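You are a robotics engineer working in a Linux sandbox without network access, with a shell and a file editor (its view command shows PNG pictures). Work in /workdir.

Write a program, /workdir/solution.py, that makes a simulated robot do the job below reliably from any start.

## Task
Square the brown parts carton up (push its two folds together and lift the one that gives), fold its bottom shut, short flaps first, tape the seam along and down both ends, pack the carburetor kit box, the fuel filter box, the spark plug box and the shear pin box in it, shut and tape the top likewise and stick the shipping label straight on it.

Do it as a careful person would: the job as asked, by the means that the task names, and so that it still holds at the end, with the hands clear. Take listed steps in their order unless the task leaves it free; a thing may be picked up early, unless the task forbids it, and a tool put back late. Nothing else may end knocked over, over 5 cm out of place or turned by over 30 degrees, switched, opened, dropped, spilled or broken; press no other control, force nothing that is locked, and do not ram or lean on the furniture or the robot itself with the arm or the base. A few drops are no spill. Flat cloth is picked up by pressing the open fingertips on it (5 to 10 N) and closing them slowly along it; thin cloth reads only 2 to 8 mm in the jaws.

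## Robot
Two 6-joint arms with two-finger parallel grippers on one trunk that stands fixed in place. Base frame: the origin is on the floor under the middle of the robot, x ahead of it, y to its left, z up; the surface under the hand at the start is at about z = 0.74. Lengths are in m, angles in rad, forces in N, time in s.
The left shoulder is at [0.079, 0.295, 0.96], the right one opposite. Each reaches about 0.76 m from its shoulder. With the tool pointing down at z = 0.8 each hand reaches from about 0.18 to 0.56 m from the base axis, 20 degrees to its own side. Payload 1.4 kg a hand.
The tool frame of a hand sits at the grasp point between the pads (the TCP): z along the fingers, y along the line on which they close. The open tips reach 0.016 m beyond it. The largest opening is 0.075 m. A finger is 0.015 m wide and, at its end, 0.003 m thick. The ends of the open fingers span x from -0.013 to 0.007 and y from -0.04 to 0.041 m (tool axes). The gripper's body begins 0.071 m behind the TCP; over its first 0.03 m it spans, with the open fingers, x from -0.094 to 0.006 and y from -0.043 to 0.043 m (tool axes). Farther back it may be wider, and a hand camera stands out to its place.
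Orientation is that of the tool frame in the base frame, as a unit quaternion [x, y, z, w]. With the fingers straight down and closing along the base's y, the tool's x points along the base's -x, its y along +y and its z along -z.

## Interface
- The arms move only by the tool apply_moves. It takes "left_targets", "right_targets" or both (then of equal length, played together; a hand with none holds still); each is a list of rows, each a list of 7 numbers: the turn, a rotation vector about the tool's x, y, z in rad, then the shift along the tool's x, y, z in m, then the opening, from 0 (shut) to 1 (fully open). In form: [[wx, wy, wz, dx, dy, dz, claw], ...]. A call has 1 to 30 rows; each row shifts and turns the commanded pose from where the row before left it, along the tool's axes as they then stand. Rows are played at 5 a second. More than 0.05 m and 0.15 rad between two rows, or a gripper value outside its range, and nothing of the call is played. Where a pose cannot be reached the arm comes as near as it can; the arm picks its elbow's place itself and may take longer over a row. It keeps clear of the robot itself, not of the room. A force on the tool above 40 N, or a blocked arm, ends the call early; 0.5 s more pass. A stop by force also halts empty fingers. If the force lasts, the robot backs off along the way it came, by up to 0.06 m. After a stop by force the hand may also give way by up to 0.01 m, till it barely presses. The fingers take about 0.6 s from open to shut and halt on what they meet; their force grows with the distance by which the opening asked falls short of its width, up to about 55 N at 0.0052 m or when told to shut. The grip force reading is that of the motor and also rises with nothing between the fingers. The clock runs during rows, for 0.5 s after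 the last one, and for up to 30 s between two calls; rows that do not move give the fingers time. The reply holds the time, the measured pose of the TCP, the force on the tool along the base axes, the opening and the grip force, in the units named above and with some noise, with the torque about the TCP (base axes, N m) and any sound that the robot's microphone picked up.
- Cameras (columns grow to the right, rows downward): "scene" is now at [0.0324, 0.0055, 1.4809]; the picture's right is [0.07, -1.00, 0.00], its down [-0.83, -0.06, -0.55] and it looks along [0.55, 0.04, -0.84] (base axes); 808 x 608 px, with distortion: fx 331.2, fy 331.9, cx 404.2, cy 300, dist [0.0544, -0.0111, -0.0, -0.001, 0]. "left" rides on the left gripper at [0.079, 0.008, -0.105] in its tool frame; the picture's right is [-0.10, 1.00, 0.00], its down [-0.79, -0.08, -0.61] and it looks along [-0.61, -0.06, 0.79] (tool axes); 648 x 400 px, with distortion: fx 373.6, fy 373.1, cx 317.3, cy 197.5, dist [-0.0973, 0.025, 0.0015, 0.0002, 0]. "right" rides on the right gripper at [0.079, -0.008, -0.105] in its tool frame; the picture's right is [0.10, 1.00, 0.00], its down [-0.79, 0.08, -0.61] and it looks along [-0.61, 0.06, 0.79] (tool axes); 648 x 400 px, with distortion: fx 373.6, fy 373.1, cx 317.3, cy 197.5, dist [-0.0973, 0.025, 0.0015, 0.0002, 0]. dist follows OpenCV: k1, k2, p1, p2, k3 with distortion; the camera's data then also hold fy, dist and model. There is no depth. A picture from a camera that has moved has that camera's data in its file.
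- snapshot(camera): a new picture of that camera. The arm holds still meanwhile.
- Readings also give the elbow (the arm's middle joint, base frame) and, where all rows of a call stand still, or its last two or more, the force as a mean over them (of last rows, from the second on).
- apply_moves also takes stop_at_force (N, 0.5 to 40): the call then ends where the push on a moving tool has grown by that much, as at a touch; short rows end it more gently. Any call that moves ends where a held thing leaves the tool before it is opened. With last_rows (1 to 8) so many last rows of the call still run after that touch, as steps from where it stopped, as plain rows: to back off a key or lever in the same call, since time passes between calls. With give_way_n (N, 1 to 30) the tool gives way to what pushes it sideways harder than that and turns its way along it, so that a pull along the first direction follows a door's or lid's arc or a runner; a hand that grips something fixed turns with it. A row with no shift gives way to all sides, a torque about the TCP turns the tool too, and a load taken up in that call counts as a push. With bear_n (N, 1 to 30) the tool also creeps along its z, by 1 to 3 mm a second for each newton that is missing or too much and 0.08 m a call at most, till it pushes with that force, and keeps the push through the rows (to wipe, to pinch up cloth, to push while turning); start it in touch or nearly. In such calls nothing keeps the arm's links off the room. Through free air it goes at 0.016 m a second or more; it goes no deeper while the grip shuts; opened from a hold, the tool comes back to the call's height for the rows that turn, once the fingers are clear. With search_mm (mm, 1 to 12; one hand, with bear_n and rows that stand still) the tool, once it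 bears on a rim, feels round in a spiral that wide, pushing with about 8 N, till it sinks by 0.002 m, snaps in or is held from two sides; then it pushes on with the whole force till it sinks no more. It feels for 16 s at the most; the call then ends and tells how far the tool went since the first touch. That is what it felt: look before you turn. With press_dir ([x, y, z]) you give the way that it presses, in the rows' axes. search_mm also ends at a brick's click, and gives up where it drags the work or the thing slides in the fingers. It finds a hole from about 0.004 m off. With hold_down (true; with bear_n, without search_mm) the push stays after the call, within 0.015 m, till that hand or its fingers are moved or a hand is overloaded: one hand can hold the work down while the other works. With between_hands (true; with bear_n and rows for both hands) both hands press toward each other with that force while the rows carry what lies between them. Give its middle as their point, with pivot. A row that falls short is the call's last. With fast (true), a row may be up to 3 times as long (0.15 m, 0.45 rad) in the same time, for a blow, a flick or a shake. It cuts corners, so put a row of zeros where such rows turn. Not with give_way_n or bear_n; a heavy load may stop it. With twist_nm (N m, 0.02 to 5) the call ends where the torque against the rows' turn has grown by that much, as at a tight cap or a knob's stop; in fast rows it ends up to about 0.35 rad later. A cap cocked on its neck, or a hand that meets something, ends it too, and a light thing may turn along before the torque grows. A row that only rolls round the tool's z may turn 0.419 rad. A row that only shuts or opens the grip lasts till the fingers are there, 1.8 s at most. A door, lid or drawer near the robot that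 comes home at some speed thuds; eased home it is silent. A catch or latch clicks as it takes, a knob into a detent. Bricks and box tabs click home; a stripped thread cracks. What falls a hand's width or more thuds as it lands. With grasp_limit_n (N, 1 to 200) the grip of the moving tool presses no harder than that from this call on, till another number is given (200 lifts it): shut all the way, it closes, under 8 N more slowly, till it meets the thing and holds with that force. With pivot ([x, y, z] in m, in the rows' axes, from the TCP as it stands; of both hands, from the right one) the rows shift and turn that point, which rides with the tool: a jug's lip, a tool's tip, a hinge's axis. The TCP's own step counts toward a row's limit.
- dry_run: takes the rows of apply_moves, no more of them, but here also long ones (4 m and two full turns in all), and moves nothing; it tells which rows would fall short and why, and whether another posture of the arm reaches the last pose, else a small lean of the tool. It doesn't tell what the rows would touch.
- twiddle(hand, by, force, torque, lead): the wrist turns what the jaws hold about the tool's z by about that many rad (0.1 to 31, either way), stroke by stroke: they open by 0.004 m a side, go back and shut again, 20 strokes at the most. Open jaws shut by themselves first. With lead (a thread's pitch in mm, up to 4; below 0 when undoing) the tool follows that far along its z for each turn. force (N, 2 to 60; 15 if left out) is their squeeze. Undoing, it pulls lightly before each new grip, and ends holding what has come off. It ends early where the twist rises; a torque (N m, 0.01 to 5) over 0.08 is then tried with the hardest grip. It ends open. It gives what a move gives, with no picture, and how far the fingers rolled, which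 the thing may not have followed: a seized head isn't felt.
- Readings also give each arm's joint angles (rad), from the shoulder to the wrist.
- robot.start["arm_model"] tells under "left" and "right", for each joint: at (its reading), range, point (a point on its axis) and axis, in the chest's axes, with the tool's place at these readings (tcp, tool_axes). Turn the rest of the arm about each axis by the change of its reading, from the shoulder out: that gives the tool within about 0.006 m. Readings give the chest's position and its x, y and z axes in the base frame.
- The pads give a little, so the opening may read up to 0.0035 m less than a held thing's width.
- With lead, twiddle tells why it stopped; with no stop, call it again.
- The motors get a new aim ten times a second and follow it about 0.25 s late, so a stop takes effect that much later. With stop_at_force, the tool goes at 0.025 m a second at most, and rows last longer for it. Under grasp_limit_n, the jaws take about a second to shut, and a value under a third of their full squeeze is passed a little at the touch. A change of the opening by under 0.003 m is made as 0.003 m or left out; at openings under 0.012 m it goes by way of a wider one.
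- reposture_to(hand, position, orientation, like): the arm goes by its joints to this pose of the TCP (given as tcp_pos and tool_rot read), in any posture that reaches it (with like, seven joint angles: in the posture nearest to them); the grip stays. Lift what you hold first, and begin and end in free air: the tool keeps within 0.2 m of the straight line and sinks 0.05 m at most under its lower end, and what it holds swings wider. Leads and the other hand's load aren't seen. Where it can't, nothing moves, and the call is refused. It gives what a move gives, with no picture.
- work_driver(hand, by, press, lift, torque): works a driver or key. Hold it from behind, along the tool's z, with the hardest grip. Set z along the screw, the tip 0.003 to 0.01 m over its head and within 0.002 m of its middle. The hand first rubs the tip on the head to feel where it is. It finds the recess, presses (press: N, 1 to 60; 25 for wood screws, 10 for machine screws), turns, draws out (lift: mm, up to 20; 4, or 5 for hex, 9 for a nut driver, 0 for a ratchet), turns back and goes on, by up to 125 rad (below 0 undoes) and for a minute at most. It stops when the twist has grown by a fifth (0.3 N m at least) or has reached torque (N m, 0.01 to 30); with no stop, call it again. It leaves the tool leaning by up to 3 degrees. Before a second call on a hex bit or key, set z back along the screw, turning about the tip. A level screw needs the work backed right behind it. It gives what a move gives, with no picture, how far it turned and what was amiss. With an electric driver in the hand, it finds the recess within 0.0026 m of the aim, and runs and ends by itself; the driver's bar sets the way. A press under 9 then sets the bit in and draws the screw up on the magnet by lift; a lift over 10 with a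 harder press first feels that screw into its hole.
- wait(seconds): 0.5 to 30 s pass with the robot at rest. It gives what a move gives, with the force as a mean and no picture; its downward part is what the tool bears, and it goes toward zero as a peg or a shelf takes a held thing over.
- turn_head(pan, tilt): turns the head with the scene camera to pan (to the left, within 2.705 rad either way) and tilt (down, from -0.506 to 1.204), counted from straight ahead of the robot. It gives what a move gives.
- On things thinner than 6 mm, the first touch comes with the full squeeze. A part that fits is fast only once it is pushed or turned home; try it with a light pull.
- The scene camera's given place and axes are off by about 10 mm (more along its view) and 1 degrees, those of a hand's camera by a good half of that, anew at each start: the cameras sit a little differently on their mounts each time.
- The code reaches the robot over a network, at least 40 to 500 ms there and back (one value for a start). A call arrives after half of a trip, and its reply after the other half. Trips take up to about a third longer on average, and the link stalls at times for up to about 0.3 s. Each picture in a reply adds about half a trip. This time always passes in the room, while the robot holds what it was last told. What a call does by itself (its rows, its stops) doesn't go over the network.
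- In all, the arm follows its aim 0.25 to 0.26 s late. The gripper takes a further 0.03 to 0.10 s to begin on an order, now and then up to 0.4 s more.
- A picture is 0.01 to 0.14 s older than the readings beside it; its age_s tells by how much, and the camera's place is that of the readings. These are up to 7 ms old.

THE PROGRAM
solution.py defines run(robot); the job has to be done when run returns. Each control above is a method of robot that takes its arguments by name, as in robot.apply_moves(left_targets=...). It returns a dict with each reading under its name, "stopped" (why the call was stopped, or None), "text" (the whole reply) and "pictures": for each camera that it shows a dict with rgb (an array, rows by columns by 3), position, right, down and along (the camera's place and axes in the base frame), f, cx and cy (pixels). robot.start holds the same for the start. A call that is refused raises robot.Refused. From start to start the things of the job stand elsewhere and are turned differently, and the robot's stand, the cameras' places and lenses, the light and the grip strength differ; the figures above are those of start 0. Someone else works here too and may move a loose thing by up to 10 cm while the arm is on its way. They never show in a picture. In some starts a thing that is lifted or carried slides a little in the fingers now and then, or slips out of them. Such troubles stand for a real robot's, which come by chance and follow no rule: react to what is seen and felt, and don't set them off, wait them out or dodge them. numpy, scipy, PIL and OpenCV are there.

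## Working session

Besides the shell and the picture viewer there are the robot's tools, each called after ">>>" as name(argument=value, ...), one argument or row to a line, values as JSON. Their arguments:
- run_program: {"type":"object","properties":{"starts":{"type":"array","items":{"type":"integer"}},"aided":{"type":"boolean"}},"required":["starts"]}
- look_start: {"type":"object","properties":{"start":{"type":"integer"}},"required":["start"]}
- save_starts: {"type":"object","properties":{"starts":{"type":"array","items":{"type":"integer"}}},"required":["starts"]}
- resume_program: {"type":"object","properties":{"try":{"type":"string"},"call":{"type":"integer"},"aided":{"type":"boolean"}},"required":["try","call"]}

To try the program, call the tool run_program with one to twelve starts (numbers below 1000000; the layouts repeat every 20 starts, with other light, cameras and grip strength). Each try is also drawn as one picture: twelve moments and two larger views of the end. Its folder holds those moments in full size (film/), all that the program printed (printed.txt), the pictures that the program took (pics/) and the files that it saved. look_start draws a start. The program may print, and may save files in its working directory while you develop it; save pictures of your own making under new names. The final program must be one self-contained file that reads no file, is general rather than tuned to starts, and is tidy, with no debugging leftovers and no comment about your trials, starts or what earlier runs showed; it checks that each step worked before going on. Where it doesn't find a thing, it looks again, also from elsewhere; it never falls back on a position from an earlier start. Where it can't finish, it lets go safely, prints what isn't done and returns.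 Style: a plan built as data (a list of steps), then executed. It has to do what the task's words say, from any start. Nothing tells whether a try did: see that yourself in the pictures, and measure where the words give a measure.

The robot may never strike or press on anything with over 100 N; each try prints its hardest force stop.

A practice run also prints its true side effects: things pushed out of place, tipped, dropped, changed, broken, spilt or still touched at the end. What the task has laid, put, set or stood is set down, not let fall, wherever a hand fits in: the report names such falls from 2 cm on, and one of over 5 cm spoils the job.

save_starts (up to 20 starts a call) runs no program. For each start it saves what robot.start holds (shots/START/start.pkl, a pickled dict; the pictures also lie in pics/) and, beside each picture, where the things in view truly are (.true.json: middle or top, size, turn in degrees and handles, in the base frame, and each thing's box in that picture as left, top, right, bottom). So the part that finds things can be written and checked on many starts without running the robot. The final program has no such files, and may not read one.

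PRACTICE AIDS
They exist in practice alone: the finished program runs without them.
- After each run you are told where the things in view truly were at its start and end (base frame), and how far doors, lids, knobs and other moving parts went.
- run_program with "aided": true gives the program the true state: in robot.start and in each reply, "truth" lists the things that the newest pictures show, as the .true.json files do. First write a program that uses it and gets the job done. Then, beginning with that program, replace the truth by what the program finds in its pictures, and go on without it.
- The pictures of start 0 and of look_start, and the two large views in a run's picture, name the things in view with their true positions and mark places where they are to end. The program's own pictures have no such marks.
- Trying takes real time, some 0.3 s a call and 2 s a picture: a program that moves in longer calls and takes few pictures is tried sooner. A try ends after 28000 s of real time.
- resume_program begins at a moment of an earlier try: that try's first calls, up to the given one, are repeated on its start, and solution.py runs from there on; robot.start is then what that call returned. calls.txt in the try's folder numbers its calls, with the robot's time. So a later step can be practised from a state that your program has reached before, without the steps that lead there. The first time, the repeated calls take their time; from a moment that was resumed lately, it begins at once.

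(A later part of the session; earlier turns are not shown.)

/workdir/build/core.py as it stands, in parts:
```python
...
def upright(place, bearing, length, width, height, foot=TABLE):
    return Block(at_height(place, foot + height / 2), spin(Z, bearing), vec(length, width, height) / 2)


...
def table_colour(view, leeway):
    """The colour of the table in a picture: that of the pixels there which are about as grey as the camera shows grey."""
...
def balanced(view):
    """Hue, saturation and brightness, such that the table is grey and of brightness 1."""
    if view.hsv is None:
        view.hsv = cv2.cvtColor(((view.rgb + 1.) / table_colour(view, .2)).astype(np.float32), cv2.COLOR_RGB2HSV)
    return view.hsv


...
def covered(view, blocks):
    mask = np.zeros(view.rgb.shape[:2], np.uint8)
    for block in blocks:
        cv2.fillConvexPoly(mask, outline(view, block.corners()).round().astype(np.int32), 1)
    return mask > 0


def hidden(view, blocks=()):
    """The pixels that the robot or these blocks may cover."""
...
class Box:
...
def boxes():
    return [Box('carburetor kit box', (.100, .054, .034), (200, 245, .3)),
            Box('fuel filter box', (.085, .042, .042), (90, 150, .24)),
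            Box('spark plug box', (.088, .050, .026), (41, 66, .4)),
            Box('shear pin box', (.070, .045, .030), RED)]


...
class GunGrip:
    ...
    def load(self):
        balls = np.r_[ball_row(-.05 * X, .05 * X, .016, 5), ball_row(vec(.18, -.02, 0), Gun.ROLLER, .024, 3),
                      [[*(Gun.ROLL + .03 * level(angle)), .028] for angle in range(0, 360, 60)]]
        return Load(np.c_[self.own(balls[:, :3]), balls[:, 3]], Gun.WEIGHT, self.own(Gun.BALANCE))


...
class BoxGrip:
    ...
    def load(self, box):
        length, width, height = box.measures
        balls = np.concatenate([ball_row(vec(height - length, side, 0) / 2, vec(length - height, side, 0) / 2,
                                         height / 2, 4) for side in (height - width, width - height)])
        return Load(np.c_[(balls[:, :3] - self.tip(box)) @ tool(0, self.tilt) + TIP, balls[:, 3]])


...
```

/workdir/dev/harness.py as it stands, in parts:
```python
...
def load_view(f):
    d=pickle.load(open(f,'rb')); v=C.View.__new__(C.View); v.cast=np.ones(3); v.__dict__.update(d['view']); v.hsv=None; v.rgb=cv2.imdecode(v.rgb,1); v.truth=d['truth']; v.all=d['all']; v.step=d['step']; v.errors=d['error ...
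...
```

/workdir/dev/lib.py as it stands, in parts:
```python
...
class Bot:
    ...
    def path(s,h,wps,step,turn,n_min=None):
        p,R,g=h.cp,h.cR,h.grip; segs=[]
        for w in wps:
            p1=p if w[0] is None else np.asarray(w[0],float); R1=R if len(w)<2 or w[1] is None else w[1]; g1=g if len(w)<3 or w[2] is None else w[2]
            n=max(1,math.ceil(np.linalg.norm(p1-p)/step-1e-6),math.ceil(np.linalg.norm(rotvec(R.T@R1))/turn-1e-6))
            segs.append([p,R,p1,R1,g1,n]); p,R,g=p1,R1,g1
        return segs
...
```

```bash
cd /workdir && cat src/60_job.py src/90_plan.py && cat src/70_pack.py
```

```text
# ---------------------------------------------------------------------------------------------
# The scene
# ---------------------------------------------------------------------------------------------

PARK = {side: Goal(vec(.26, side * .5, 1.03), tool(side * 30, 25), 1) for side in (1, -1)}
SURVEY = [(.24, -.26, .92, 80, 65, 95), (.48, -.28, .97, 50, 15, -50), (.41, -.12, .94, 10, 60, -110),
          (.38, -.36, .94, 10, 70, -20), (.37, -.17, .92, 10, 70, 15), (.28, .10, .91, 15, 70, 55),
          (.42, -.04, .95, -35, 70, -60), (.49, -.01, 1.04, 85, 60, 85)]
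LOOKOUTS = [(0, 1.), (-.5, 1.15), (.5, 1.15), (-.9, 1.15), (.9, 1.15)]      # the head's pan and tilt
UNSEEN = [upright(vec(.55, 0), 0, .6, 1.4, .09), upright(vec(.75, 0), 0, .3, 1.4, .4)]
POSES = {'working': (vec(.41, -.04, TABLE), -26), 'turning': (vec(.42, 0, TABLE), 0), 'labelling': (vec(.44, .04, TABLE), 10)}


class Job:
    """What is known about the things on the table."""

    def __init__(self, body):
        self.body = body
        self.flat, self.carton = FlatCarton(), None
        self.gun, self.label, self.boxes = Gun(), Label(), boxes()
        self.gun_home = self.gun_sighted = None     # the gun's own place, as the hand and as the head saw it
        self.gun_spot = self.label_grip = self.leaflet = self.table = self.view = None
        self.poses = POSES          # the carton's places and bearings
        self.clutter = False        # the brown pixels of the leaflet, as the head sees it
        self.flaps_begun = False    # after a failed attempt, the short flaps are creased one by one
        self.doubted = NOTHING      # where a thing seemed to have been moved; found there again, it was not

    def blocks(self, *without):
        """Blocks that fill the things which a hand must keep clear of."""
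        things = [self.carton or self.flat, self.gun, *(box for box in self.boxes if not box.packed)]
        blocks = [thing.block() for thing in things if thing.place is not None and thing not in without]
        if self.label.place is not None and self.label not in without:
            blocks += [self.label.feeder(), self.label.block()]
        return blocks + [self.leaflet or UNSEEN[1]]

    def travel(self, arm, goal, *without):
        self.body.travel(arm, goal, self.blocks(*without))

    def park(self, *arms):
        for arm in arms or self.body.arms:
            if size(arm.point() - PARK[arm.side].place) > .02:
                holds_label = arm is self.body.right and self.label_grip
                self.travel(arm, replace(PARK[arm.side], grip=0 if holds_label else 1))
            self.body.reset_aim(arm)

    def find(self, *things):
        """Find things with the head's camera; if need be, to the sides and past a stretched arm."""
        body, missing = self.body, list(things)
        for attempt, (pan, tilt) in enumerate(LOOKOUTS):
            if attempt:
                body.call('turn_head', pan=pan, tilt=tilt)
            if abs(pan) > .5:
                arm = body.left if pan > 0 else body.right
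                self.travel(arm, Goal(vec(.57, 0, 1.14), tool(-arm.side * 30, 85)))
            view = self.view = body.look()
            if abs(pan) > .5:
                self.park(arm)
            for thing in list(missing):
                fit = thing.find(view, [self.gun.block()] if thing in self.boxes and self.gun.place is not None else [])
                note('find', thing.name, fit and (thing.place, float(thing.bearing), round(fit.quality * 100), round(fit.seen * 100)))  #DEV
                if fit:
                    missing.remove(thing)
            if not missing:
                break
        if attempt:
            body.call('turn_head', pan=0, tilt=1.)
        if missing:
            raise Trouble(f'the {missing[0].name} is not to be seen')

    def confirm(self, thing):
        """Look past the waiting hands whether a thing that was just found still shows where it did."""
        views = self.view, self.body.look()
        near = covered(views[1], [thing.block().grown(.06)]) & ~hidden(views[0]) & ~hidden(views[1])
        before, now = map(thing.evidence, views)
        changed = sum((near & (a > .5) & ~binary_dilation(b > -.5, iterations=3)).sum()
                      for a, b in ((before, now), (now, before)))
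        note('confirm', thing.name, int(changed))  #DEV
        if changed > 350 and size(thing.place - self.doubted) > .005:
            self.doubted = thing.place
            raise Trouble(f'the {thing.name} has been moved')

    def see_carton(self, flaps=None, blocks=()):
        """Find the standing carton, whose flaps should be at these angles and which the blocks partly hide."""
        carton = self.carton
        if flaps is not None:
            carton.flaps = np.array(flaps, float)
        self.view = self.body.look()
        fit = carton.find(self.view, blocks if self.body.right.load else [self.gun.block(), *blocks], self.clutter)
        note('carton', carton.place[:2], float(carton.bearing), float(carton.shear), carton.flaps, round(fit.quality * 100), DEV.carton_error(carton))  #DEV
        if fit.quality < .85:
            raise Trouble('the carton does not stand as it should')
        return carton


def fitted_poses(table, label, right):
    """The carton's poses, moved sideways till it is well on the table and the gun and hand clear the label's feeder."""
    def shifted(name, room, turn=0):
        place, bearing = POSES[name]
        poses = [(place + Y * shift, bearing + turn * shift) for shift in np.arange(-.04, .061, .01)]
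        return max(poses, key=lambda pose: min(.03, room(*pose)) - .05 * size(pose[0] - place)
                   + min(.03, table.inset(upright(*pose, .25, .16, 0).corners())))

    def gun_room(place, bearing):
        zones = upright(place, bearing, .24, .17, .1), upright(place + level(bearing) * .13, bearing, .1, .07, .1)
        return min(zone.floor_gap(label.feeder()) for zone in zones)

    def hand_room(height, pitch, place, bearing):
        hand = arm_balls(right.side, palm(right, at_height(place, height), bearing, pitch).joints(right.side), WIDEST)
        return min(label.feeder().gap(hand), label.block().gap(hand)) - .005

    return {'working': shifted('working', gun_room, 80), 'turning': shifted('turning', partial(hand_room, .8, -17)),
            'labelling': shifted('labelling', partial(hand_room, .82, 16))}


def survey(job):
    """Look round with all cameras, calibrate them and the arms, and find everything."""
    body, views = job.body, []
    for arm in body.arms:
        body.travel(arm, PARK[arm.side], UNSEEN)
    for pan, tilt in ((.4, .9), (-.4, .9), (0, .7), (0, 1.)):
        body.call('turn_head', pan=pan, tilt=tilt)
        views.append(body.look())
    for arm in body.arms:
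        for x, y, z, bearing, tilt, roll in SURVEY:
            flip = -arm.side
            body.travel(arm, Goal(vec(x, flip * y, z), tool(flip * bearing, tilt, flip * roll)), UNSEEN)
            body.wait(.5)
            views.append(body.look(arm))
        body.travel(arm, PARK[arm.side], UNSEEN)
    calibration = Calibration(views)
    body.calibrate(calibration.result())
    body.casts = {side: colour_cast([view for view in views if view.side == side]) for side in body.casts}
    job.leaflet = find_leaflet(calibration.points[calibration.sure_marks()])
    job.find(job.gun, job.flat, job.label, *job.boxes)
    view, flat = body.look(), job.flat.block()
    brown = (tinted(view, BROWN) > 0) & ~hidden(view, [flat.grown(.015)])
    job.table = find_table(view, [block.grown(.01) for block in job.blocks()[:-1]])
    note('table', job.table.middle - job.table.axes[:, 0] * .375, heading(job.table.axes[:, 0]))  #DEV
    job.poses = fitted_poses(job.table, job.label, body.right)
    job.clutter = binary_dilation(brown & hidden(view, [job.leaflet or UNSEEN[1]]))


# ---------------------------------------------------------------------------------------------
# The plan
# ---------------------------------------------------------------------------------------------

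@dataclass
class Step:
    """After trouble in a step, the job is taken up again `back` steps earlier."""
    what: str
    do: callable
    arguments: tuple = ()
    back: int = 0


def shutting(end, *bends):
    return [Step(f'fold the short {end} flaps', fold_short_flaps, (bends,)),
            Step(f'fold the long {end} flaps', fold_long_flaps, back=1)]


def taping(end):
    return [Step(f'turn the tape gun round for the {end}', turn_gun),
            Step(f'take the tape gun for the {end}', take_gun, back=1),
            Step(f'tape the {end}', tape, back=2),
            Step('lay the tape gun down', put_gun),
            Step(f'check the {end} tape', check_tape, back=4)]


PLAN = [
    Step('look round', survey),
    Step('move the boxes out of the way', clear_work_area),
    Step('raise a flap of the flat carton', raise_flap),
    Step('take the carton by that flap', pinch_flap, back=1),
    Step('square the carton', unfold, back=2),
    Step('stand it bottom up', stand_up, back=3),
    *shutting('bottom', 140, 140),
    *taping('bottom'),
    Step('bring the carton to the middle', shift_carton, ('turning',)),
    Step('tip it on its end', quarter_turn, (1,)),
    Step('tip it upright', quarter_turn, (2,)),
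    Step('bring it back for packing', shift_carton, ('working',)),
    Step('spread the near top flap', spread_near_flap),
    *[Step(f'pack the {box.name}', pack, (number,)) for number, box in enumerate(boxes())],
    *shutting('top', 128, 138),
    *taping('top'),
    Step('put the tape gun back', return_gun),
    Step('turn the carton for the label', shift_carton, ('labelling',)),
    Step('take the label', take_label),
    Step('lay the label on the carton', lay_label, back=1),
    Step('press the label on', press_label),
]
ATTEMPTS = 4


def withdraw(job, arm):
    """Stop pushing and lift a hand off the work."""
    if arm.load and arm.opening < .01:
        arm.load = arm.put_back = None
    here = arm.here()
    lifted = [arm.ease(here.shifted(Z * rise), .1) for rise in (.03, .08)]
    job.body.go(arm, here, *[goal for goal in lifted if leeway(goal.joints(arm.side)) > 0], step=.02)
    job.body.reset_aim(arm)


def set_aside(job, arm):
    if arm.put_back:
        arm.put_back()
    job.park(arm)


def let_go(job):
    """Set down what the hands hold and take them out of the way; tells whether that worked."""
    for _ in range(ATTEMPTS):
        troubles = []
        for action in (withdraw, set_aside):
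            for arm in sorted(job.body.arms, key=lambda arm: bool(arm.put_back)):
                try:
                    action(job, arm)
                except Trouble as trouble:
                    troubles.append(trouble)
                    print(f'While letting go: {trouble}.')
        if not troubles:
            return True
    return False


def carry_out(job, number, troubles):
    """Do a step; returns the number of the next one, or None if the job cannot go on."""
    step = PLAN[number]
    try:
        step.do(job, *step.arguments)
        return number + 1
    except Trouble as trouble:
        print(f'Trying to {step.what}: {trouble}.')
        DEV.trouble(trouble)  #DEV
    troubles[number] += 1
    if let_go(job) and troubles[number] < ATTEMPTS:
        return number - step.back
    if job.label_grip:
        job.body.right.put_back = partial(return_label, job)
        let_go(job)
    print('Not done:', '; '.join(step.what for step in PLAN[number:]) + '.')
    return None


def run(robot):
    job, troubles, number = Job(Body(robot)), Counter(), 0
    while number is not None and number < len(PLAN):
        number = carry_out(job, number, troubles)
    if number is not None:
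        print('The carton is packed, taped and labelled.')
# ---------------------------------------------------------------------------------------------
# The boxes
# ---------------------------------------------------------------------------------------------

@dataclass
class BoxGrip:
    """A grip across a box: the fingertips' distance from its middle, the hand's tilt and its depth."""
    along: float
    tilt: float
    depth: float = .013

    def tip(self, box):
        return vec(self.along, 0, box.measures[2] / 2 - self.depth)

    def goal(self, box, middle, axes, grip=0):
        return Goal(middle + axes @ self.tip(box), axes @ tool(0, self.tilt), grip)

    def lying(self, box, rise=0., grip=0):
        return self.goal(box, box.block().middle + Z * rise, spin(Z, box.bearing), grip)

    def backed(self, box, distance):
        """The open hand on its way in along its own axis, which keeps the box in its camera's view."""
        goal = self.lying(box, 0, 1)
        return goal.shifted(-goal.turn[:, 2] * distance)

    def load(self, box):
        length, width, height = box.measures
        balls = np.concatenate([ball_row(vec(height - length, side, 0) / 2, vec(length - height, side, 0) / 2,
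                                         height / 2, 4) for side in (height - width, width - height)])
        return Load(np.c_[(balls[:, :3] - self.tip(box)) @ tool(0, self.tilt) + TIP, balls[:, 3]])


@dataclass
class Slot:
    """A box's place on the carton's floor: its middle along the seam, and its inner side across."""
    along: float
    across: float
    hold: BoxGrip
    lean: float


# The hand only fits into the middle of the carton, so it holds each box by an end, and leans.
SLOTS = [Slot(-.046, .010, BoxGrip(.038, 3), 14), Slot(-.050, -.014, BoxGrip(.030, 3), -11),
         Slot(.048, -.010, BoxGrip(-.034, 12), -14), Slot(.050, .013, BoxGrip(-.025, 16), 12)]


BESIDE_CARTON = upright(vec(.46, .145), -40, .1, .11, .04)     # kept free, to bring far boxes within easy reach
SEARCHES = [(.025, 0), (.0125, 0), (.0125, .04)]    # the step between spots, and how far they may reach into that
LEAST_EASE = -.02
ANY_GRIPS = [[BoxGrip(along, tilt, .018) for along in (0, -.025, .025)] for tilt in (0, 10, 20, 30, 40, 45, 50)]


def work_edge(job):
    """The left edge of the part of the table on which the carton is handled. It gives way to the label's feeder."""
    return max(np.arange(.235, .316, .01), key=lambda edge: min(
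        -.025, upright(vec(.4, edge - .235), 0, .42, .47, .01).floor_gap(job.label.feeder())))


def out_of_way(box, edge):
    """How far a box lies to the left of the work area. Beyond its far left corner counts as just outside."""
    x, y, _ = box.block().corners().T
    return max(y.min() - edge, min(-.015, ((x + y).min() - edge - .46) * .7))


def grip_ease(job, box, hold, lying):
    blocks = [block.grown(-.009) if block.half.min() > .01 else block for block in job.blocks(box)]
    goals = hold.lying(lying, 0, 1), hold.lying(lying, .04, 1), hold.backed(lying, .04)
    return min(.25, *(job.body.left.comfort(goal, blocks) for goal in goals))


def grip_merit(choice):
    ease, hold, bearing = choice
    return ease - .001 * hold.tilt - abs(hold.along) - 1e-4 * abs(bearing)


def best_grip(job, box, holds, step=NOTHING):
    """The easiest of these grips on a box as it lies, or a step from there: its ease, the grip and the box's bearing."""
    turns = [replace(box, place=box.place + step, bearing=nearest(box.bearing + flip, 0)) for flip in (0, 180)]
    return max(((grip_ease(job, box, hold, turned), hold, turned.bearing) for hold in holds for turned in turns),
               key=grip_merit)


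def see_box(body, box, find, trust):
    """Correct a box's place by the left hand's camera, which is less sure along the box than across it."""
    body.wait(.5)
    seen, lengthwise = replace(box), level(box.bearing)
    fit = find(seen, body.look(body.left))
    shift, turn = seen.place - box.place, nearest(seen.bearing - box.bearing, 0, 180)
    note('box', shift, float(turn), fit and (round(fit.cover * 100), round(fit.seen * 100)), DEV.box_error(seen))  #DEV
    if not fit or size(shift) > .027 or abs(turn) > 15:
        raise Trouble(f'the {box.name} is not where it was')
    box.place = box.place + shift - lengthwise * (shift @ lengthwise) * (1 - trust)
    box.bearing += turn * trust


def check_grip(arm, box):
    if abs(arm.opening - box.measures[1] + .001) > .005:
        raise Trouble(f'the {box.name} is not between the fingers')


def grip_box(job, box, hold, bearing):
    """Look at a box from close by, take it and lift it off the table."""
    body, left = job.body, job.body.left
    box.bearing = bearing
    trust = np.interp(hold.tilt, (15, 45), (1, .2))     # the more the hand tilts, the more level its camera looks
    views = [replace(hold, along=along).backed(box, .075) for along in (-.015, 0, hold.along)]
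    job.travel(left, max(views, key=lambda goal: min(.2, left.comfort(goal))))
    see_box(body, box, Box.find, trust)
    body.go(left, left.ease(hold.backed(box, .055)), hold.backed(box, .035), step=.015)
    see_box(body, box, Box.refine, trust / 2)
    trim = body.creep(left, *[hold.backed(box, distance) for distance in (.032, .024, .014, .006, 0)])
    body.set_grip(left, 0, grasp_limit_n=15)
    check_grip(left, box)
    left.load, left.put_back = hold.load(box), partial(put_box, job, box, hold, replace(box))
    body.go(left, hold.lying(box, .015).shifted(trim), left.ease(hold.lying(box, .05)), step=.012)


def put_box(job, box, hold, spot):
    """Set the held box down on the table."""
    body, left = job.body, job.body.left
    job.travel(left, hold.lying(spot, .05), box)
    trim = body.creep(left, *[hold.lying(spot, rise) for rise in (.025, .012, .004, -.003)])
    body.release(left, 1)
    box.place, box.bearing = spot.place, spot.bearing
    body.go(left, hold.lying(box, .03, 1).shifted(trim), left.ease(hold.lying(box, .08, 1)), step=.015)
    job.park(left)


def free_spots(job, box, step, inroad):
    """Spots for a box, with the room round them: out of the work area or, once the carton stands, in view beside it."""
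    blocks, edge = job.blocks(box), work_edge(job)
    for x, y, bearing in product(np.arange(.3, .7, step), np.arange(.025, .52, step), (-45, -20, 0, 30)):
        spot = replace(box, place=vec(x, y, TABLE), bearing=bearing)
        if job.carton:
            room = .025 + job.carton.block().gap(ball_row(spot.place, job.view.place, 0, 40))
        else:
            room = min(.045 + out_of_way(spot, edge), .03 + inroad + spot.block().floor_gap(BESIDE_CARTON))
        room = min(room, *(spot.block().floor_gap(block) for block in blocks))
        if room > .02 and job.table.inset(spot.block().corners()) > .015:
            yield spot, room


def plan_move(job, box, picks, spots):
    """The best of these grips with the box's bearing, and of these spots; at best, it is easy to pack from there."""
    packing, plans = SLOTS[job.boxes.index(box)].hold, []
    spots = [(spot, 4 * room, grip_ease(job, box, packing, spot)) for spot, room in spots]
    for pick, hold, bearing in sorted(picks, key=grip_merit, reverse=True):
        for spot, room, packable in spots:
            ease = min(room, grip_ease(job, box, hold, spot))
            second_best = packable / 5 if job.carton else (spot.place[:2].sum() - 1) / 2
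            merit = 3 * min(pick, ease, .1) + max(min(ease, packable), second_best) - .1 * size(spot.place - box.place)
            if ease > LEAST_EASE:
                plans.append((merit, hold, bearing, spot))
        if any(merit > .42 for merit, *_ in plans):
            break
    return max(plans, key=lambda plan: plan[0])[1:] if plans else None


def drag_box(job, box):
    """Slide a box that cannot be gripped as it lies to where it can, under a fingertip."""
    blocks = [block for block in job.blocks(box) if block.half[2]]

    def moved(step):
        return replace(box, place=box.place + step)

    def room(step):
        return min(moved(step).block().floor_gap(block) for block in blocks)

    def merit(step):
        squeeze = min(room(NOTHING), .01) - min(room(step * share) for share in (.25, .5, .75, 1))
        ease = best_grip(job, box, [holds[0] for holds in ANY_GRIPS[::2]], step)[0]
        return min(ease, 10 * job.table.inset(moved(step).block().corners())) - size(step) - 30 * max(0, squeeze)

    step = max((level(angle) * distance for angle in range(60, 300, 20) for distance in (.04, .07, .11)), key=merit)
    points = [at_height(box.place + step * share, TABLE + box.measures[2] + .002) for share in np.linspace(0, 1, 5)]
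    ease, track, arm = easiest((*drag_track(arm, points, blocks), arm) for arm in job.body.arms)
    note('drag box', step, merit(step), arm.name, ease)  #DEV
    if ease > LEAST_EASE:
        drag(job, box, {arm: track})
        box.place = box.place + step
        job.park(arm)
        job.find(box)


def move_box(job, box, worthwhile=lambda spot: True):
    """Move a box to a better spot; tells whether there is one."""
    def possible_grips():
        return [pick for pick in (best_grip(job, box, holds) for holds in ANY_GRIPS) if pick[0] > LEAST_EASE]

    if not possible_grips():
        drag_box(job, box)
    picks = possible_grips()
    if not picks:
        raise Trouble(f'the {box.name} is out of reach')
    plans = (plan_move(job, box, picks, free_spots(job, box, *search)) for search in SEARCHES)
    hold, bearing, spot = next(filter(None, plans), (None, None, None))
    note('move', box.name, spot and (hold.along, hold.tilt, spot.place, spot.bearing))  #DEV
    if spot is None or not worthwhile(spot):
        return False
    grip_box(job, box, hold, bearing)
    check_grip(job.body.left, box)
    put_box(job, box, hold, spot)
    job.find(box)
    return True


def clear_work_area(job):
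    """Move the boxes out of the work area, to where the carton neither meets nor hides them."""
    edge = work_edge(job)
    for box in sorted(job.boxes, key=lambda box: -box.place[1]):
        job.find(box)
        was = out_of_way(box, edge)
        if was < 0 and not move_box(job, box, lambda spot: out_of_way(spot, edge) > was + .005) and was < -.035:
            raise Trouble(f'there is no room for the {box.name}')


def spread_near_flap(job):
    """Bend the near flap outward, out of the way of the hand's camera. The right hand holds the far one."""
    body, carton = job.body, keep_in_place(job)
    left, right = body.arms
    fold = Fold(left, carton.point(-.107, 0, -.008), -carton.along, {0: (carton.bearing, 20, 0)}, 1, .048)
    pinch = Goal(carton.point(.107, 0, .035), tool(carton.bearing + 90, 35), .8)
    job.travel(left, fold.beside(-.035, .11, 0))
    job.travel(right, pinch.shifted(Z * .08))
    body.move({left: [fold.beside(-.035, .045, 0)], right: [pinch]}, step=.015)
    body.set_grip(right, 0, grasp_limit_n=200)
    right.put_back = partial(body.release, right, pinch.grip)
    if not .0012 < right.opening < .009:
        raise Trouble('the far flap is not between the fingers')
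    body.go(left, fold.goal(-5, 2 * fold.inward), step=.012)
    turn_flaps(body, [fold], 60, right.here(push=-3 * Z))
    body.wait(4)
    body.look()  #DEV
    body.move({left: [fold.goal(30), fold.beside(0, .06, 0), fold.beside(0, .11, 0)], right: [right.here()]}, step=.02)
    right.put_back()
    body.go(right, pinch.shifted(Z * .08), step=.02)
    job.park()
    if job.see_carton([-35, 0, 0, 0]).flaps[0] > -25:
        raise Trouble('the near flap does not stay out of the way')


def seen_packed(job, box):
    """Whether the head's last picture shows the box through the carton's mouth."""
    mouth = upright(job.carton.place, job.carton.bearing, Carton.LENGTH, Carton.WIDTH, 0, TABLE + Carton.HEIGHT)
    box.packed = (covered(job.view, [mouth]) & (box.evidence(job.view) > 0)).sum() > 200
    return box.packed


def pack(job, number):
    """Set a box down in its slot in the carton."""
    body, left, box, slot = job.body, job.body.left, job.boxes[number], SLOTS[number]
    carton = keep_in_place(job)
    if seen_packed(job, box):
        return
    job.find(box)
    for wanted in (.14, .1, .05):
        ease = best_grip(job, box, [slot.hold])[0]
        if ease < wanted:
            move_box(job, box, lambda spot: ease < .02 or grip_ease(job, box, slot.hold, spot) > ease + .05)
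    _, hold, bearing = best_grip(job, box, [slot.hold])
    grip_box(job, box, hold, bearing)
    _, width, height = box.measures
    side = math.copysign(1, slot.across)

    def held(rise, grip=0):
        free = np.clip((rise - .045) / .05, 0, 1)
        axes = spin(Z, carton.bearing) @ spin(X, slot.lean * (1 - free))
        edge = carton.point(slot.along * (1 - .2 * free), slot.across * (1 - free) - side * width / 2 * free, 0)
        middle = at_height(edge, TABLE + 2 * Carton.BOARD + rise) + axes @ vec(0, side * width, height) / 2
        return left.ease(hold.goal(box, middle, axes, grip), .1)

    job.travel(left, held(.24), box)
    check_grip(left, box)
    body.go(left, *[held(rise) for rise in (.19, .16, .13, .1)], step=.02)
    trim = body.creep(left, *[held(rise) for rise in (.075, .055, .04, .025, .01, -.002)])
    body.look(left)  #DEV
    note('down', left.point() - held(0).place, DEV.box_in_hand(left, box))  #DEV
    loose = (width + .008) / WIDEST
    body.release(left, loose)
    box.packed = True
    body.go(left, held(.02, loose).shifted(trim), *[held(rise, loose) for rise in (.045, .07, .1, .13)], step=.015)
    body.look(left)  #DEV
    body.go(left, *[held(rise, loose) for rise in (.16, .19, .23)])
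    job.park(left)
    job.see_carton()
    note('packed', DEV.packed(job))  #DEV
    if not seen_packed(job, box):
        raise Trouble(f'the {box.name} is not in the carton')
```

```bash
cd /workdir && cat dev/harness.py | head -150; cat dev/stub.py; ls dev; cat dev/st
```

```text
"""dev runner: logs every call, saves views with truth, checkpoints before each step"""
import sys,os,pickle,time,traceback,glob,shutil
import numpy as np, cv2
np.set_printoptions(precision=3,suppress=True,linewidth=200)
sys.path.insert(0,'/workdir/build')
import core as C
I=lambda v:','.join(str(int(round(x))) for x in v)
class S: n=0; truth={}; fresh={}; f=None; job=None; step=''; raw=[]; t=0
def log(*a): print(*a,file=S.f,flush=True)
def fmt(x):
    if isinstance(x,(tuple,list)): return '('+' '.join(map(fmt,x))+')'
    if isinstance(x,np.ndarray): return '['+(I(x.ravel()*1e3) if abs(x).max()<1.3 else ','.join(f'{v:.1f}' for v in x.ravel()))+']'
    if isinstance(x,float): return f'{x*1e3:.0f}m' if abs(x)<1 else f'{x:.1f}'
    return str(x)
def note(*a): log('    '+' '.join(map(fmt,a)))
def cstr(T):
    out=[]
    for n,t in T.items():
        if n=='carton':
            c=np.array(t['centre'])
            if 'carton back wall' in T: c=(c+T['carton back wall']['centre'])/2
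            out.append(f"C[{I(c*1e3)}]y{t['yaw']:.0f}t{t['tilt']}")
        elif 'now' in t and abs(t['now'])>1.5 and 'back wall' not in n and 'right wall' not in n: out.append(f"{''.join(w[0] for w in n.split()[1:])}{t['now']:.0f}")
    return ' '.join(sorted(out))
def take(r):
    if r.get('truth') is not None:
        S.fresh={t['name'].replace('brown parts ',''):t for t in r['truth']}; S.truth.update(S.fresh)
    S.t=r.get('t',S.t)
def true_carton(c,T=None):
    T=T or S.truth; f=np.array(T['carton']['centre']); m=(f+T['carton back wall']['centre'])/2
    c.place=C.at_height(m,.74)
    if c.quarters!=1: c.bearing=float(C.nearest(T['carton']['yaw'],-25,180))
    c.shear=T['carton left wall']['now']-90
    names=['right bottom','left bottom','front bottom','back bottom'] if c.quarters==0 else ['left top','right top','front top','back top']
    c.flaps=np.array([T[f'carton {n} flap']['now'] for n in names],float)
    return c
S.true_carton=true_carton
def carton_error(c):
    try: t=true_carton(C.replace(c)); return 'err',(c.place-t.place)[:2],round(c.bearing-t.bearing),'true',I(t.flaps)
    except Exception: return '?'
S.carton_error=carton_error
def gun_pose(arm,hold):
    t=S.fresh.get('red tape gun')
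    if not t: return None
    h=np.array(t['handles'][0]); d=np.array(t['centre'])-h; G=arm.turn()@hold.turn.T
    w=C.unit(G[:,2]-C.unit(d)*(G[:,2]@C.unit(d))); Gt=C.frame(w,d)@C.frame(C.Z,C.vec(.0937,.0177,0)).T
    return h+Gt@C.Gun.ROLLER,G
def gun_error(arm,hold):
    p=gun_pose(arm,hold); return p and (p[0]-arm.point(hold.own(C.Gun.ROLLER)))@p[1]
def true_roller(run):
    p=gun_pose(run.body.right,run.grip); c=true_carton(C.replace(run.carton))
    return p and (p[0]-c.point(0,0,0))@C.spin(C.Z,c.bearing)
S.gun_error,S.true_roller=gun_error,true_roller
def box_error(b):
    t=S.truth[b.name]; return (b.place-t['centre'])[:2],round(C.nearest(b.bearing-t['yaw'],0,180))
def box_in_hand(a,b):
    t=S.truth[b.name]; return (np.array(t['centre'])-a.point())@a.turn(),'tilt',t.get('tilt'),'z',t['centre'][2],'' if b.name in S.fresh else 'stale'
def packed(job):
    c=true_carton(C.replace(job.carton)); out=[]
    for b in job.boxes:
        t=S.truth[b.name]
        if b.packed: out.append(f"{b.name[:2]} {I((np.array(t['centre'])-c.place)@C.spin(C.Z,c.bearing)*1e3-C.Z*(7.4+500*b.measures[2]))} y{C.nearest(t['yaw']-c.bearing,0,180):.0f} t{t.get('tilt')}"+('' if b.name in S.fresh else '?'))
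    return '; '.join(out)
S.box_error,S.box_in_hand,S.packed=box_error,box_in_hand,packed
def label(job):
    t=S.truth['shipping label']; c=true_carton(C.replace(job.carton))
    return 'true',(np.array(t['centre'])-c.point(0,0,0))@C.spin(C.Z,c.bearing),round(C.nearest(t['yaw']+90-c.bearing,0,180)),t.get('tilt'),'' if 'shipping label' in S.fresh else 'stale'
S.label=label
def auto(robot):
    """the checkpoint that a resumed run starts from"""
    r=robot.start; start=os.getcwd().rsplit('_',1)[1]; best=None
    if 't' in r and r['t']<.01: return None
    for f in glob.glob(f'/workdir/runs/*_{start}/marks.txt'):
        for l in open(f):
            ck,*v=l.split(); v=np.array(v,float); d=abs(v[0]-r['t'])*.002+np.abs(v[1:]-np.r_[r['left_tcp_pos'],r['right_tcp_pos']]).sum()
            if best is None or d<=best[0]: best=d,os.path.dirname(f)+'/'+ck
    return best[1]
def gaps(body,a):
    j=S.job; b=a.balls(); out=[]
    if j is None or any(x.place is None for x in (j.label,j.gun,*j.boxes)): return
    things={'leaflet':j.leaflet}
    if 'label' not in S.step or 'turn' in S.step: things.update(feeder=j.label.feeder(),label=j.label.block())
    if 'gun' not in S.step and 'tape' not in S.step: things['gun']=j.gun.block()
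    if 'box' not in S.step: things.update({x.name[:4]:x.block() for x in j.boxes if not x.packed})
    g={n:x.gap(b) for n,x in things.items() if x is not None}
    g['body']=C.body_gap(C.arm_balls(a.side,C.solve_joints(a.side,*a.aim),a.opening))+.004; g['LR']=C.ball_gap(b,body.other(a).balls())
    out=[f'{n}{v*1e3:.0f}' for n,v in g.items() if v<.008]
    if out: log('    GAP',a.name[0],*out)
def patch():
    call,look=C.Body.call,C.Body.look
    def mycall(s,name,**kw):
        S.n+=1; r=call(s,name,**kw); take(r)
        if name=='snapshot': return r
        arms=[a for a in s.arms if a.name+'_targets' in kw]
        std=('t:','left_','right_','chest','head pan','left joints allow','right joints allow','stops so far','stopped in')
        extra=' / '.join(l for l in r['text'].split('\n') if not l.startswith(std))
        def aim(a):
            p,R=a.aim
            for row in kw[a.name+'_targets']: p,R=p+R@row[3:6],R@C.from_rotvec(row[:3])
            return p,R
        old={a:a.aim for a in arms}
        for a in arms: a.aim=aim(a)
        log(f'#{S.n}',*([name] if not arms else []),*[f"{a.name[0].upper()} {I(a.point()*1e3)} e{I((np.array(r[a.name+'_tcp_pos'])-a.aim[0])*1e3)} o{a.opening*1e3:.0f}" for a in arms],(r['stopped'] or '')[:90],extra[:160],'|',cstr(S.fresh))
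        for a in arms: gaps(s,a)
        for a in arms: a.aim=old[a]
        return r
    def mylook(s,arm=None,*a,**k):
        v=look(s,arm,*a,**k); name=arm.name if arm else 'scene'; log(f'#{S.n} look {name} |',cstr(S.fresh))
        v.n=S.n; d=dict(v.__dict__); d['rgb']=cv2.imencode('.png',v.rgb)[1]
        pickle.dump(dict(view=d,truth=dict(S.fresh),all=dict(S.truth),step=S.step,errors=s.errors),open(f'v{S.n:03d}_{name}.pkl','wb'))
        return v
    C.Body.call,C.Body.look,C.note=mycall,mylook,note; C.DEV=S
def load_view(f):
    d=pickle.load(open(f,'rb')); v=C.View.__new__(C.View); v.cast=np.ones(3); v.__dict__.update(d['view']); v.hsv=None; v.rgb=cv2.imdecode(v.rgb,1); v.truth=d['truth']; v.all=d['all']; v.step=d['step']; v.errors=d['errors']; return v
def trouble(e):
    log('TROUBLE',S.k,repr(e)[:230]); log('  @',' < '.join(f'{f.name}:{f.lineno}' for f in traceback.extract_tb(e.__traceback__)[::-1][:5]))
    try: S.job.body.look()
    except Exception: pass
    if S.strict: raise RuntimeError('stop at trouble')
S.trouble=trouble
def run(robot,resume=None,stop=None,plan=None,after=None,strict=False,first=None):
    """resume: checkpoint file; stop: index of the first step that is not run"""
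    C.print=lambda *a:log('  print:',' '.join(a)[:120])
    S.f=open('log.txt','a'); patch(); take(robot.start); k=0; S.strict=strict
    if plan: C.PLAN=plan
    shutil.copy('/workdir/build/core.py','core_used.py')
    resume=resume or auto(robot)
    if resume:
        job,k,S.n,T=pickle.load(open(resume,'rb')); S.truth={**T,**S.truth}; job.body.robot=robot
        for n,x in vars(C.Job(job.body)).items(): vars(job).setdefault(n,x)
        for a in job.body.arms:
            for n,x in vars(C.Arm(a.name,a.side)).items(): vars(a).setdefault(n,x)
            if isinstance(a.load,np.ndarray): a.load=C.TAPING_GRIP.load()
        if not hasattr(job.body,'casts'):
            import glob,os
            vs=[load_view(f) for f in sorted(glob.glob(os.path.dirname(resume)+'/v*.pkl'))[:20]]; job.body.casts={s:C.colour_cast([v for v in vs if v.side==s]) if any(v.side==s for v in vs) else np.ones(3) for s in (0,1,-1)}
        old=[a.point() for a in job.body.arms]
        if 'left_tcp_pos' in robot.start:
            for a in job.body.arms: a.read(robot.start)
        log('resumed',resume,S.n,[I((a.point()-p)*1e3) for a,p in zip(job.body.arms,old)],'|',cstr(S.fresh))
    else: job=C.Job(C.Body(robot))
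    if first is not None: k=first
    S.job=job; t0=time.time(); end='done'; troubles=C.Counter(); fresh=True
    while True:
        if not fresh: r=job.body.call('wait',seconds=.5); print(f'ck{k:02d}_{S.n}.pkl',r['t'],*r['left_tcp_pos'],*r['right_tcp_pos'],file=open('marks.txt','a'))
        fresh=False; job.view=None; job.body.robot=None; pickle.dump((job,k,S.n,S.truth),open(f'ck{k:02d}_{S.n}.pkl','wb')); job.body.robot=robot
        if k==len(C.PLAN) or (stop is not None and k>=stop): break
        S.k=k; S.step=C.PLAN[k].what; log(f'== {k} {S.step} (call {S.n}, t {S.t:.0f})')
        try: k=C.carry_out(job,k,troubles)
        except Exception as e:
import sys; sys.path.insert(0,'/workdir/dev'); import harness
def run(robot): harness.run(robot)
__pycache__
across.py
ba.py
ba2.py
ba3.py
ba4.py
boxsim.py
build.py
calposes.pkl
crop.py
d.py
drift.py
dry.py
ed.py
evalcal.py
evalcarton.py
fake.py
geo.py
gv.py
handposes.pkl
harness.py
jump.py
kin0.py
last
lat.py
lay.py
lf.py
lg
lib.py
longs.py
map.py
mont.py
near.py
opt.py
ortho.py
probe.py
py
rips.py
see
sf.py
shear.py
st
stages.py
stub.py
survey_opt.py
top.py
tops.py
tp.py
track.py
views.py
x_label.py
zoom.py
#!/usr/bin/env python3
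"""st RUN [width]: per start, troubles and end"""
import sys,glob,re
W=int(sys.argv[2]) if len(sys.argv)>2 else 150
for r in sys.argv[1].split(','):
  for d in sorted(glob.glob(f'/workdir/runs/{r}_*'),key=lambda s:int(s.rsplit('start')[1])):
    out=[]; n='0'
    for l in open(d+'/log.txt'):
        m=re.match(r'#(\d+)',l); n=m.group(1) if m else n
        if l.startswith('TROUBLE'): out.append(f"#{n} "+l[8:].strip().replace("Trouble(","").replace('a move ended early ','')[:W])
        elif l.startswith('  @') and out: out[-1]+=' @'+'<'.join(x for x in l[4:].strip().split(' < ') if not x.startswith(('play','move:','go:','carry_out')))[:60]
        elif l.startswith(('END','FAIL')): out.append(l.strip()[:W])
        elif 'While letting' in l: out.append(l.strip()[7:W])
    print(d.split('/')[-1],'\n    '.join(out))
```

```bash
cd /workdir && python3 dev/views.py 1 2 150,150,550,450 runs/112_start92/v061_scene.pkl; dev/st 112 110 | grep -A6 start92; ls runs | wc -l; ls runs/112_start92/*.pkl | wc -l; du -sh runs; df -h /workdir | tail -1
```

```text
112_start92 #83 1 'the spark plug box is not to be seen') @find:1282<clear_work_area:2439
    #107 1 'the spark plug box is not to be seen') @find:1282<clear_work_area:2439
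    #131 1 'the spark plug box is not to be seen') @find:1282<clear_work_area:2439
    #155 1 'the spark plug box is not to be seen') @find:1282<clear_work_area:2439
    END FAIL 1 t 292 real 314
255
61
32G	runs
/dev/vda        252G   34G   48G  42% /
```

View /workdir/pics/a.png

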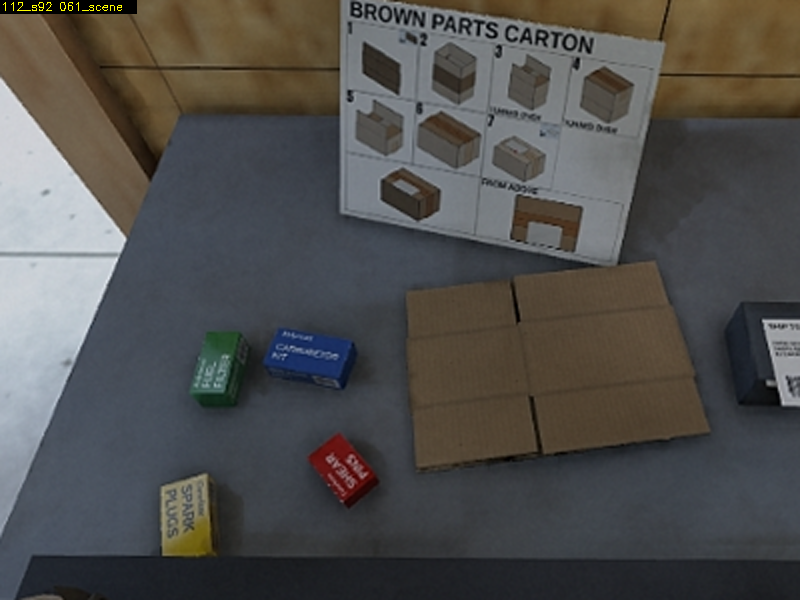

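```bash
cd /workdir && cat dev/py; cat > dev/boxeval.py <<'EOF'
"""offline Box.find on saved head views: first scene view of the survey's find and of each box step"""
import sys,glob,os,re,pickle
sys.path.insert(0,'/workdir/dev'); import harness as H
from core import *
import core as C
C.note=lambda *a:None
def cases(runs):
    out=[]
    for r in runs:
        for d in sorted(glob.glob(f'/workdir/runs/{r}_*')):
            if not os.path.exists(d+'/log.txt'): continue
            n=None; kind=None; seen=set()
            for l in open(d+'/log.txt'):
                m=re.match(r'#(\d+) look (\w+)',l)
                if m: n,kind=int(m.group(1)),m.group(2)
                m=re.match(r'    find (.* box) ',l)
                if m and kind=='scene': out.append((f'{d}/v{n:03d}_scene.pkl',m.group(1),'find'))
                if l.startswith('    box [') and kind=='left':
                    out.append((f'{d}/v{n:03d}_left.pkl',None,'hand'))
    return out
if __name__=='__main__':
    cs=cases(sys.argv[1].split(','))
    print(len(cs),sum(c[2]=='find' for c in cs))
    pickle.dump(cs,open('/workdir/dev/boxcases.pkl','wb'))
EOF
python3 dev/boxeval.py 104,105,106,107,108,109,110,111,112; grep -h "    find spark" runs/112_start92/log.txt | head -8; python3 - <<'EOF'
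import sys; sys.path.insert(0,'/workdir/dev'); import harness as H
v=H.load_view('/workdir/runs/112_start92/v061_scene.pkl'); print(v.all['spark plug box'])
EOF
```

```text
#!/bin/bash
# py [file] : python with dev on the path (stdin if no file)
PYTHONPATH=/workdir/dev:/workdir/build:$PYTHONPATH exec python3 "${@:--}"
1698 923
    find spark plug box None
    find spark plug box None
    find spark plug box ([166,323,740] 28.8 75 30)
    find spark plug box None
    find spark plug box None
    find spark plug box None
    find spark plug box None
    find spark plug box None
{'name': 'spark plug box', 'centre': [0.221, 0.347, 0.753], 'size': [0.088, 0.05, 0.026], 'yaw': -162.0, 'tilt': 0, 'foot_top_z': [0.74, 0.766]}
```

```bash
cd /workdir && cat > dev/boxstat.py <<'EOF'
import sys,glob,os,re,pickle
sys.path.insert(0,'/workdir/dev'); import harness as H
from core import *
cs=pickle.load(open('/workdir/dev/boxcases.pkl','rb'))
files=sorted({c[0] for c in cs if c[2]=='find'})
first={}
for f in files: first.setdefault(f.split('/')[-2].split('_')[1],f)
rows=[]
for st,f in sorted(first.items(),key=lambda x:int(x[0][5:])):
    v=H.load_view(f); hsv=balanced(v); hid=hidden(v)
    lin=cv2.cvtColor((((v.rgb+1.)/table_colour(v,.2))**2.2).astype(np.float32),cv2.COLOR_RGB2HSV)
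    s=st[5:]+' '
    for b in boxes()[1:3]:
        t=v.all[b.name]; blk=upright(t['centre'][:2],t['yaw'],b.measures[0]-.016,b.measures[1]-.016,0,.74+b.measures[2])
        m=covered(v,[blk])&~hid
        if m.sum()<30: s+=' '*34+'|'; continue
        ch=(lin[...,1]*lin[...,2])[m]; k=ch>=np.percentile(ch,50)
        h,sa,br=np.median(hsv[m][k],0); s+=f" h{h:3.0f} s{sa:.2f} b{br:.1f} c{sa*br:.2f} lh{np.median(lin[m][k][:,0]):3.0f} lc{np.median(ch[k]):.1f} |"
    t=v.all['carton']; m=covered(v,[upright(t['centre'][:2],0,.06,.06,0,.749)])&~hid
    h,sa,br=np.median(hsv[m],0); s+=f" h{h:3.0f} s{sa:.2f} b{br:.1f} lh{np.median(lin[m][:,0]):3.0f} lc{np.median((lin[...,1]*lin[...,2])[m]):.1f}"
    print(s)
EOF
dev/py dev/boxstat.py
```

```text
26  h125 s0.30 b1.2 c0.35 lh124 lc0.8 | h 48 s0.78 b1.9 c1.47 lh 40 lc3.8 | h 31 s0.44 b1.1 lh 26 lc0.9
40  h111 s0.33 b1.3 c0.43 lh113 lc1.0 | h 48 s0.78 b1.9 c1.47 lh 41 lc3.9 | h 32 s0.44 b1.3 lh 27 lc1.3
41  h127 s0.39 b1.1 c0.43 lh125 lc0.9 | h 48 s0.80 b1.8 c1.48 lh 41 lc3.6 | h 32 s0.43 b1.2 lh 27 lc1.1
42  h114 s0.37 b1.2 c0.44 lh116 lc0.9 | h 49 s0.88 b2.0 c1.72 lh 40 lc4.4 | h 31 s0.44 b1.2 lh 26 lc1.1
43  h107 s0.29 b1.3 c0.39 lh109 lc1.0 | h 48 s0.85 b1.8 c1.49 lh 39 lc3.4 | h 32 s0.44 b1.2 lh 27 lc1.2
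44  h116 s0.51 b1.0 c0.49 lh117 lc0.7 | h 47 s0.66 b1.9 c1.26 lh 41 lc3.7 | h 32 s0.44 b1.2 lh 26 lc1.2
45  h111 s0.31 b1.3 c0.41 lh113 lc1.0 | h 49 s0.90 b1.9 c1.70 lh 41 lc4.0 | h 33 s0.44 b1.3 lh 28 lc1.3
46  h125 s0.24 b1.3 c0.32 lh124 lc0.8 | h 49 s0.84 b1.9 c1.58 lh 41 lc4.0 | h 31 s0.44 b1.1 lh 26 lc0.8
47  h111 s0.34 b1.2 c0.40 lh113 lc0.9 | h 49 s0.86 b1.8 c1.56 lh 42 lc3.6 | h 34 s0.44 b1.3 lh 29 lc1.2
48  h115 s0.55 b1.0 c0.55 lh117 lc0.8 | h 45 s0.58 b2.0 c1.14 lh 40 lc3.9 | h 32 s0.44 b1.2 lh 27 lc1.1
49  h113 s0.36 b1.2 c0.45 lh114 lc1.0 | h 49 s0.92 b1.9 c1.74 lh 40 lc3.9 | h 32 s0.44 b1.3 lh 27 lc1.2
51  h114 s0.54 b1.0 c0.56 lh116 lc0.9 | h 46 s0.59 b1.9 c1.14 lh 41 lc3.7 | h 32 s0.44 b1.2 lh 27 lc1.2
52  h123 s0.31 b1.2 c0.38 lh122 lc0.9 | h 46 s0.64 b1.8 c1.12 lh 40 lc3.2 | h 32 s0.44 b1.3 lh 27 lc1.3
53  h117 s0.34 b1.2 c0.40 lh118 lc0.9 | h 46 s0.53 b2.0 c1.06 lh 41 lc3.9 | h 32 s0.44 b1.2 lh 27 lc1.1
54  h109 s0.31 b1.3 c0.40 lh111 lc1.0 | h 48 s0.83 b1.8 c1.46 lh 39 lc3.4 | h 31 s0.45 b1.2 lh 26 lc1.0
66  h125 s0.31 b1.2 c0.39 lh124 lc0.9 | h 48 s0.81 b1.9 c1.56 lh 40 lc4.2 | h 31 s0.45 b1.1 lh 26 lc0.9
67  h111 s0.35 b1.2 c0.44 lh113 lc1.0 | h 48 s0.87 b1.8 c1.60 lh 40 lc3.8 | h 33 s0.43 b1.3 lh 28 lc1.3
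68  h114 s0.54 b1.0 c0.54 lh116 lc0.8 | h 50 s0.62 b1.8 c1.14 lh 45 lc3.3 | h 33 s0.43 b1.2 lh 28 lc1.1
70  h112 s0.28 b1.2 c0.35 lh113 lc0.9 | h 48 s0.90 b1.9 c1.72 lh 39 lc4.2 | h 31 s0.46 b1.2 lh 26 lc1.1
71  h111 s0.54 b1.0 c0.55 lh115 lc0.9 | h 46 s0.57 b2.0 c1.10 lh 41 lc3.7 | h 32 s0.45 b1.2 lh 27 lc1.2
72  h114 s0.32 b1.2 c0.39 lh116 lc0.9 | h 47 s0.74 b1.7 c1.28 lh 39 lc3.2 | h 32 s0.43 b1.3 lh 27 lc1.3
73  h116 s0.55 b1.0 c0.57 lh118 lc0.9 | h 47 s0.65 b1.9 c1.23 lh 41 lc3.7 | h 33 s0.43 b1.2 lh 28 lc1.1
75  h115 s0.42 b1.0 c0.40 lh116 lc0.7 | h 48 s0.85 b1.8 c1.49 lh 40 lc3.4 | h 33 s0.43 b1.2 lh 28 lc1.1
76  h109 s0.30 b1.3 c0.39 lh110 lc1.0 | h 48 s0.87 b1.9 c1.68 lh 40 lc4.1 | h 31 s0.45 b1.3 lh 26 lc1.3
77  h109 s0.32 b1.2 c0.40 lh111 lc0.9 | h 44 s0.52 b2.0 c1.07 lh 39 lc3.9 | h 32 s0.44 b1.2 lh 26 lc1.1
78  h112 s0.37 b1.1 c0.40 lh114 lc0.7 | h 48 s0.75 b1.9 c1.41 lh 41 lc3.9 | h 32 s0.44 b1.2 lh 27 lc1.1
79  h112 s0.30 b1.2 c0.36 lh113 lc0.9 | h 48 s0.85 b1.9 c1.58 lh 40 lc3.8 | h 32 s0.44 b1.2 lh 27 lc1.1
80  h109 s0.30 b1.3 c0.40 lh111 lc1.0 | h 48 s0.81 b1.8 c1.47 lh 40 lc3.6 | h 32 s0.44 b1.2 lh 27 lc1.1
81  h123 s0.36 b1.1 c0.40 lh122 lc0.8 | h 48 s0.81 b1.9 c1.54 lh 40 lc4.0 | h 32 s0.44 b1.3 lh 27 lc1.2
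82  h112 s0.56 b1.0 c0.55 lh115 lc0.8 | h 49 s0.89 b1.9 c1.72 lh 40 lc4.2 | h 32 s0.44 b1.2 lh 27 lc1.1
83  h112 s0.32 b1.2 c0.39 lh114 lc0.9 | h 48 s0.83 b1.6 c1.36 lh 40 lc2.8 | h 33 s0.43 b1.2 lh 28 lc1.1
84  h115 s0.45 b1.0 c0.46 lh117 lc0.8 | h 46 s0.59 b1.9 c1.14 lh 41 lc3.7 | h 32 s0.43 b1.2 lh 27 lc1.1
85  h114 s0.33 b1.3 c0.42 lh115 lc1.0 | h 49 s0.89 b1.9 c1.68 lh 40 lc4.0 | h 32 s0.43 b1.3 lh 27 lc1.3
86  h125 s0.30 b1.3 c0.37 lh124 lc0.9 | h 48 s0.78 b1.9 c1.50 lh 41 lc4.0 | h 31 s0.44 b1.1 lh 26 lc0.9
87  h112 s0.33 b1.2 c0.41 lh115 lc0.9 | h 49 s0.85 b1.8 c1.55 lh 42 lc3.8 | h 32 s0.44 b1.3 lh 27 lc1.2
88  h113 s0.53 b1.0 c0.55 lh116 lc0.9 | h 47 s0.59 b2.0 c1.21 lh 41 lc4.2 | h 32 s0.44 b1.2 lh 27 lc1.1
89  h110 s0.29 b1.4 c0.40 lh112 lc1.0 | h 49 s0.90 b1.8 c1.65 lh 40 lc3.8 | h 32 s0.44 b1.3 lh 27 lc1.2
90  h114 s0.32 b1.2 c0.38 lh115 lc0.8 | h 48 s0.90 b1.9 c1.67 lh 39 lc3.9 | h 31 s0.45 b1.2 lh 26 lc1.0
91  h111 s0.54 b1.0 c0.52 lh115 lc0.8 | h 44 s0.47 b2.0 c0.94 lh 40 lc3.4 | h 31 s0.45 b1.2 lh 26 lc1.1
92  h148 s0.21 b1.6 c0.34 lh146 lc1.1 | h 45 s0.40 b2.0 c0.78 lh 40 lc3.1 | h 31 s0.44 b1.2 lh 26 lc1.1
94  h112 s0.28 b1.3 c0.37 lh113 lc0.9 | h 48 s0.85 b1.8 c1.52 lh 39 lc3.5 | h 31 s0.44 b1.2 lh 26 lc1.0
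```

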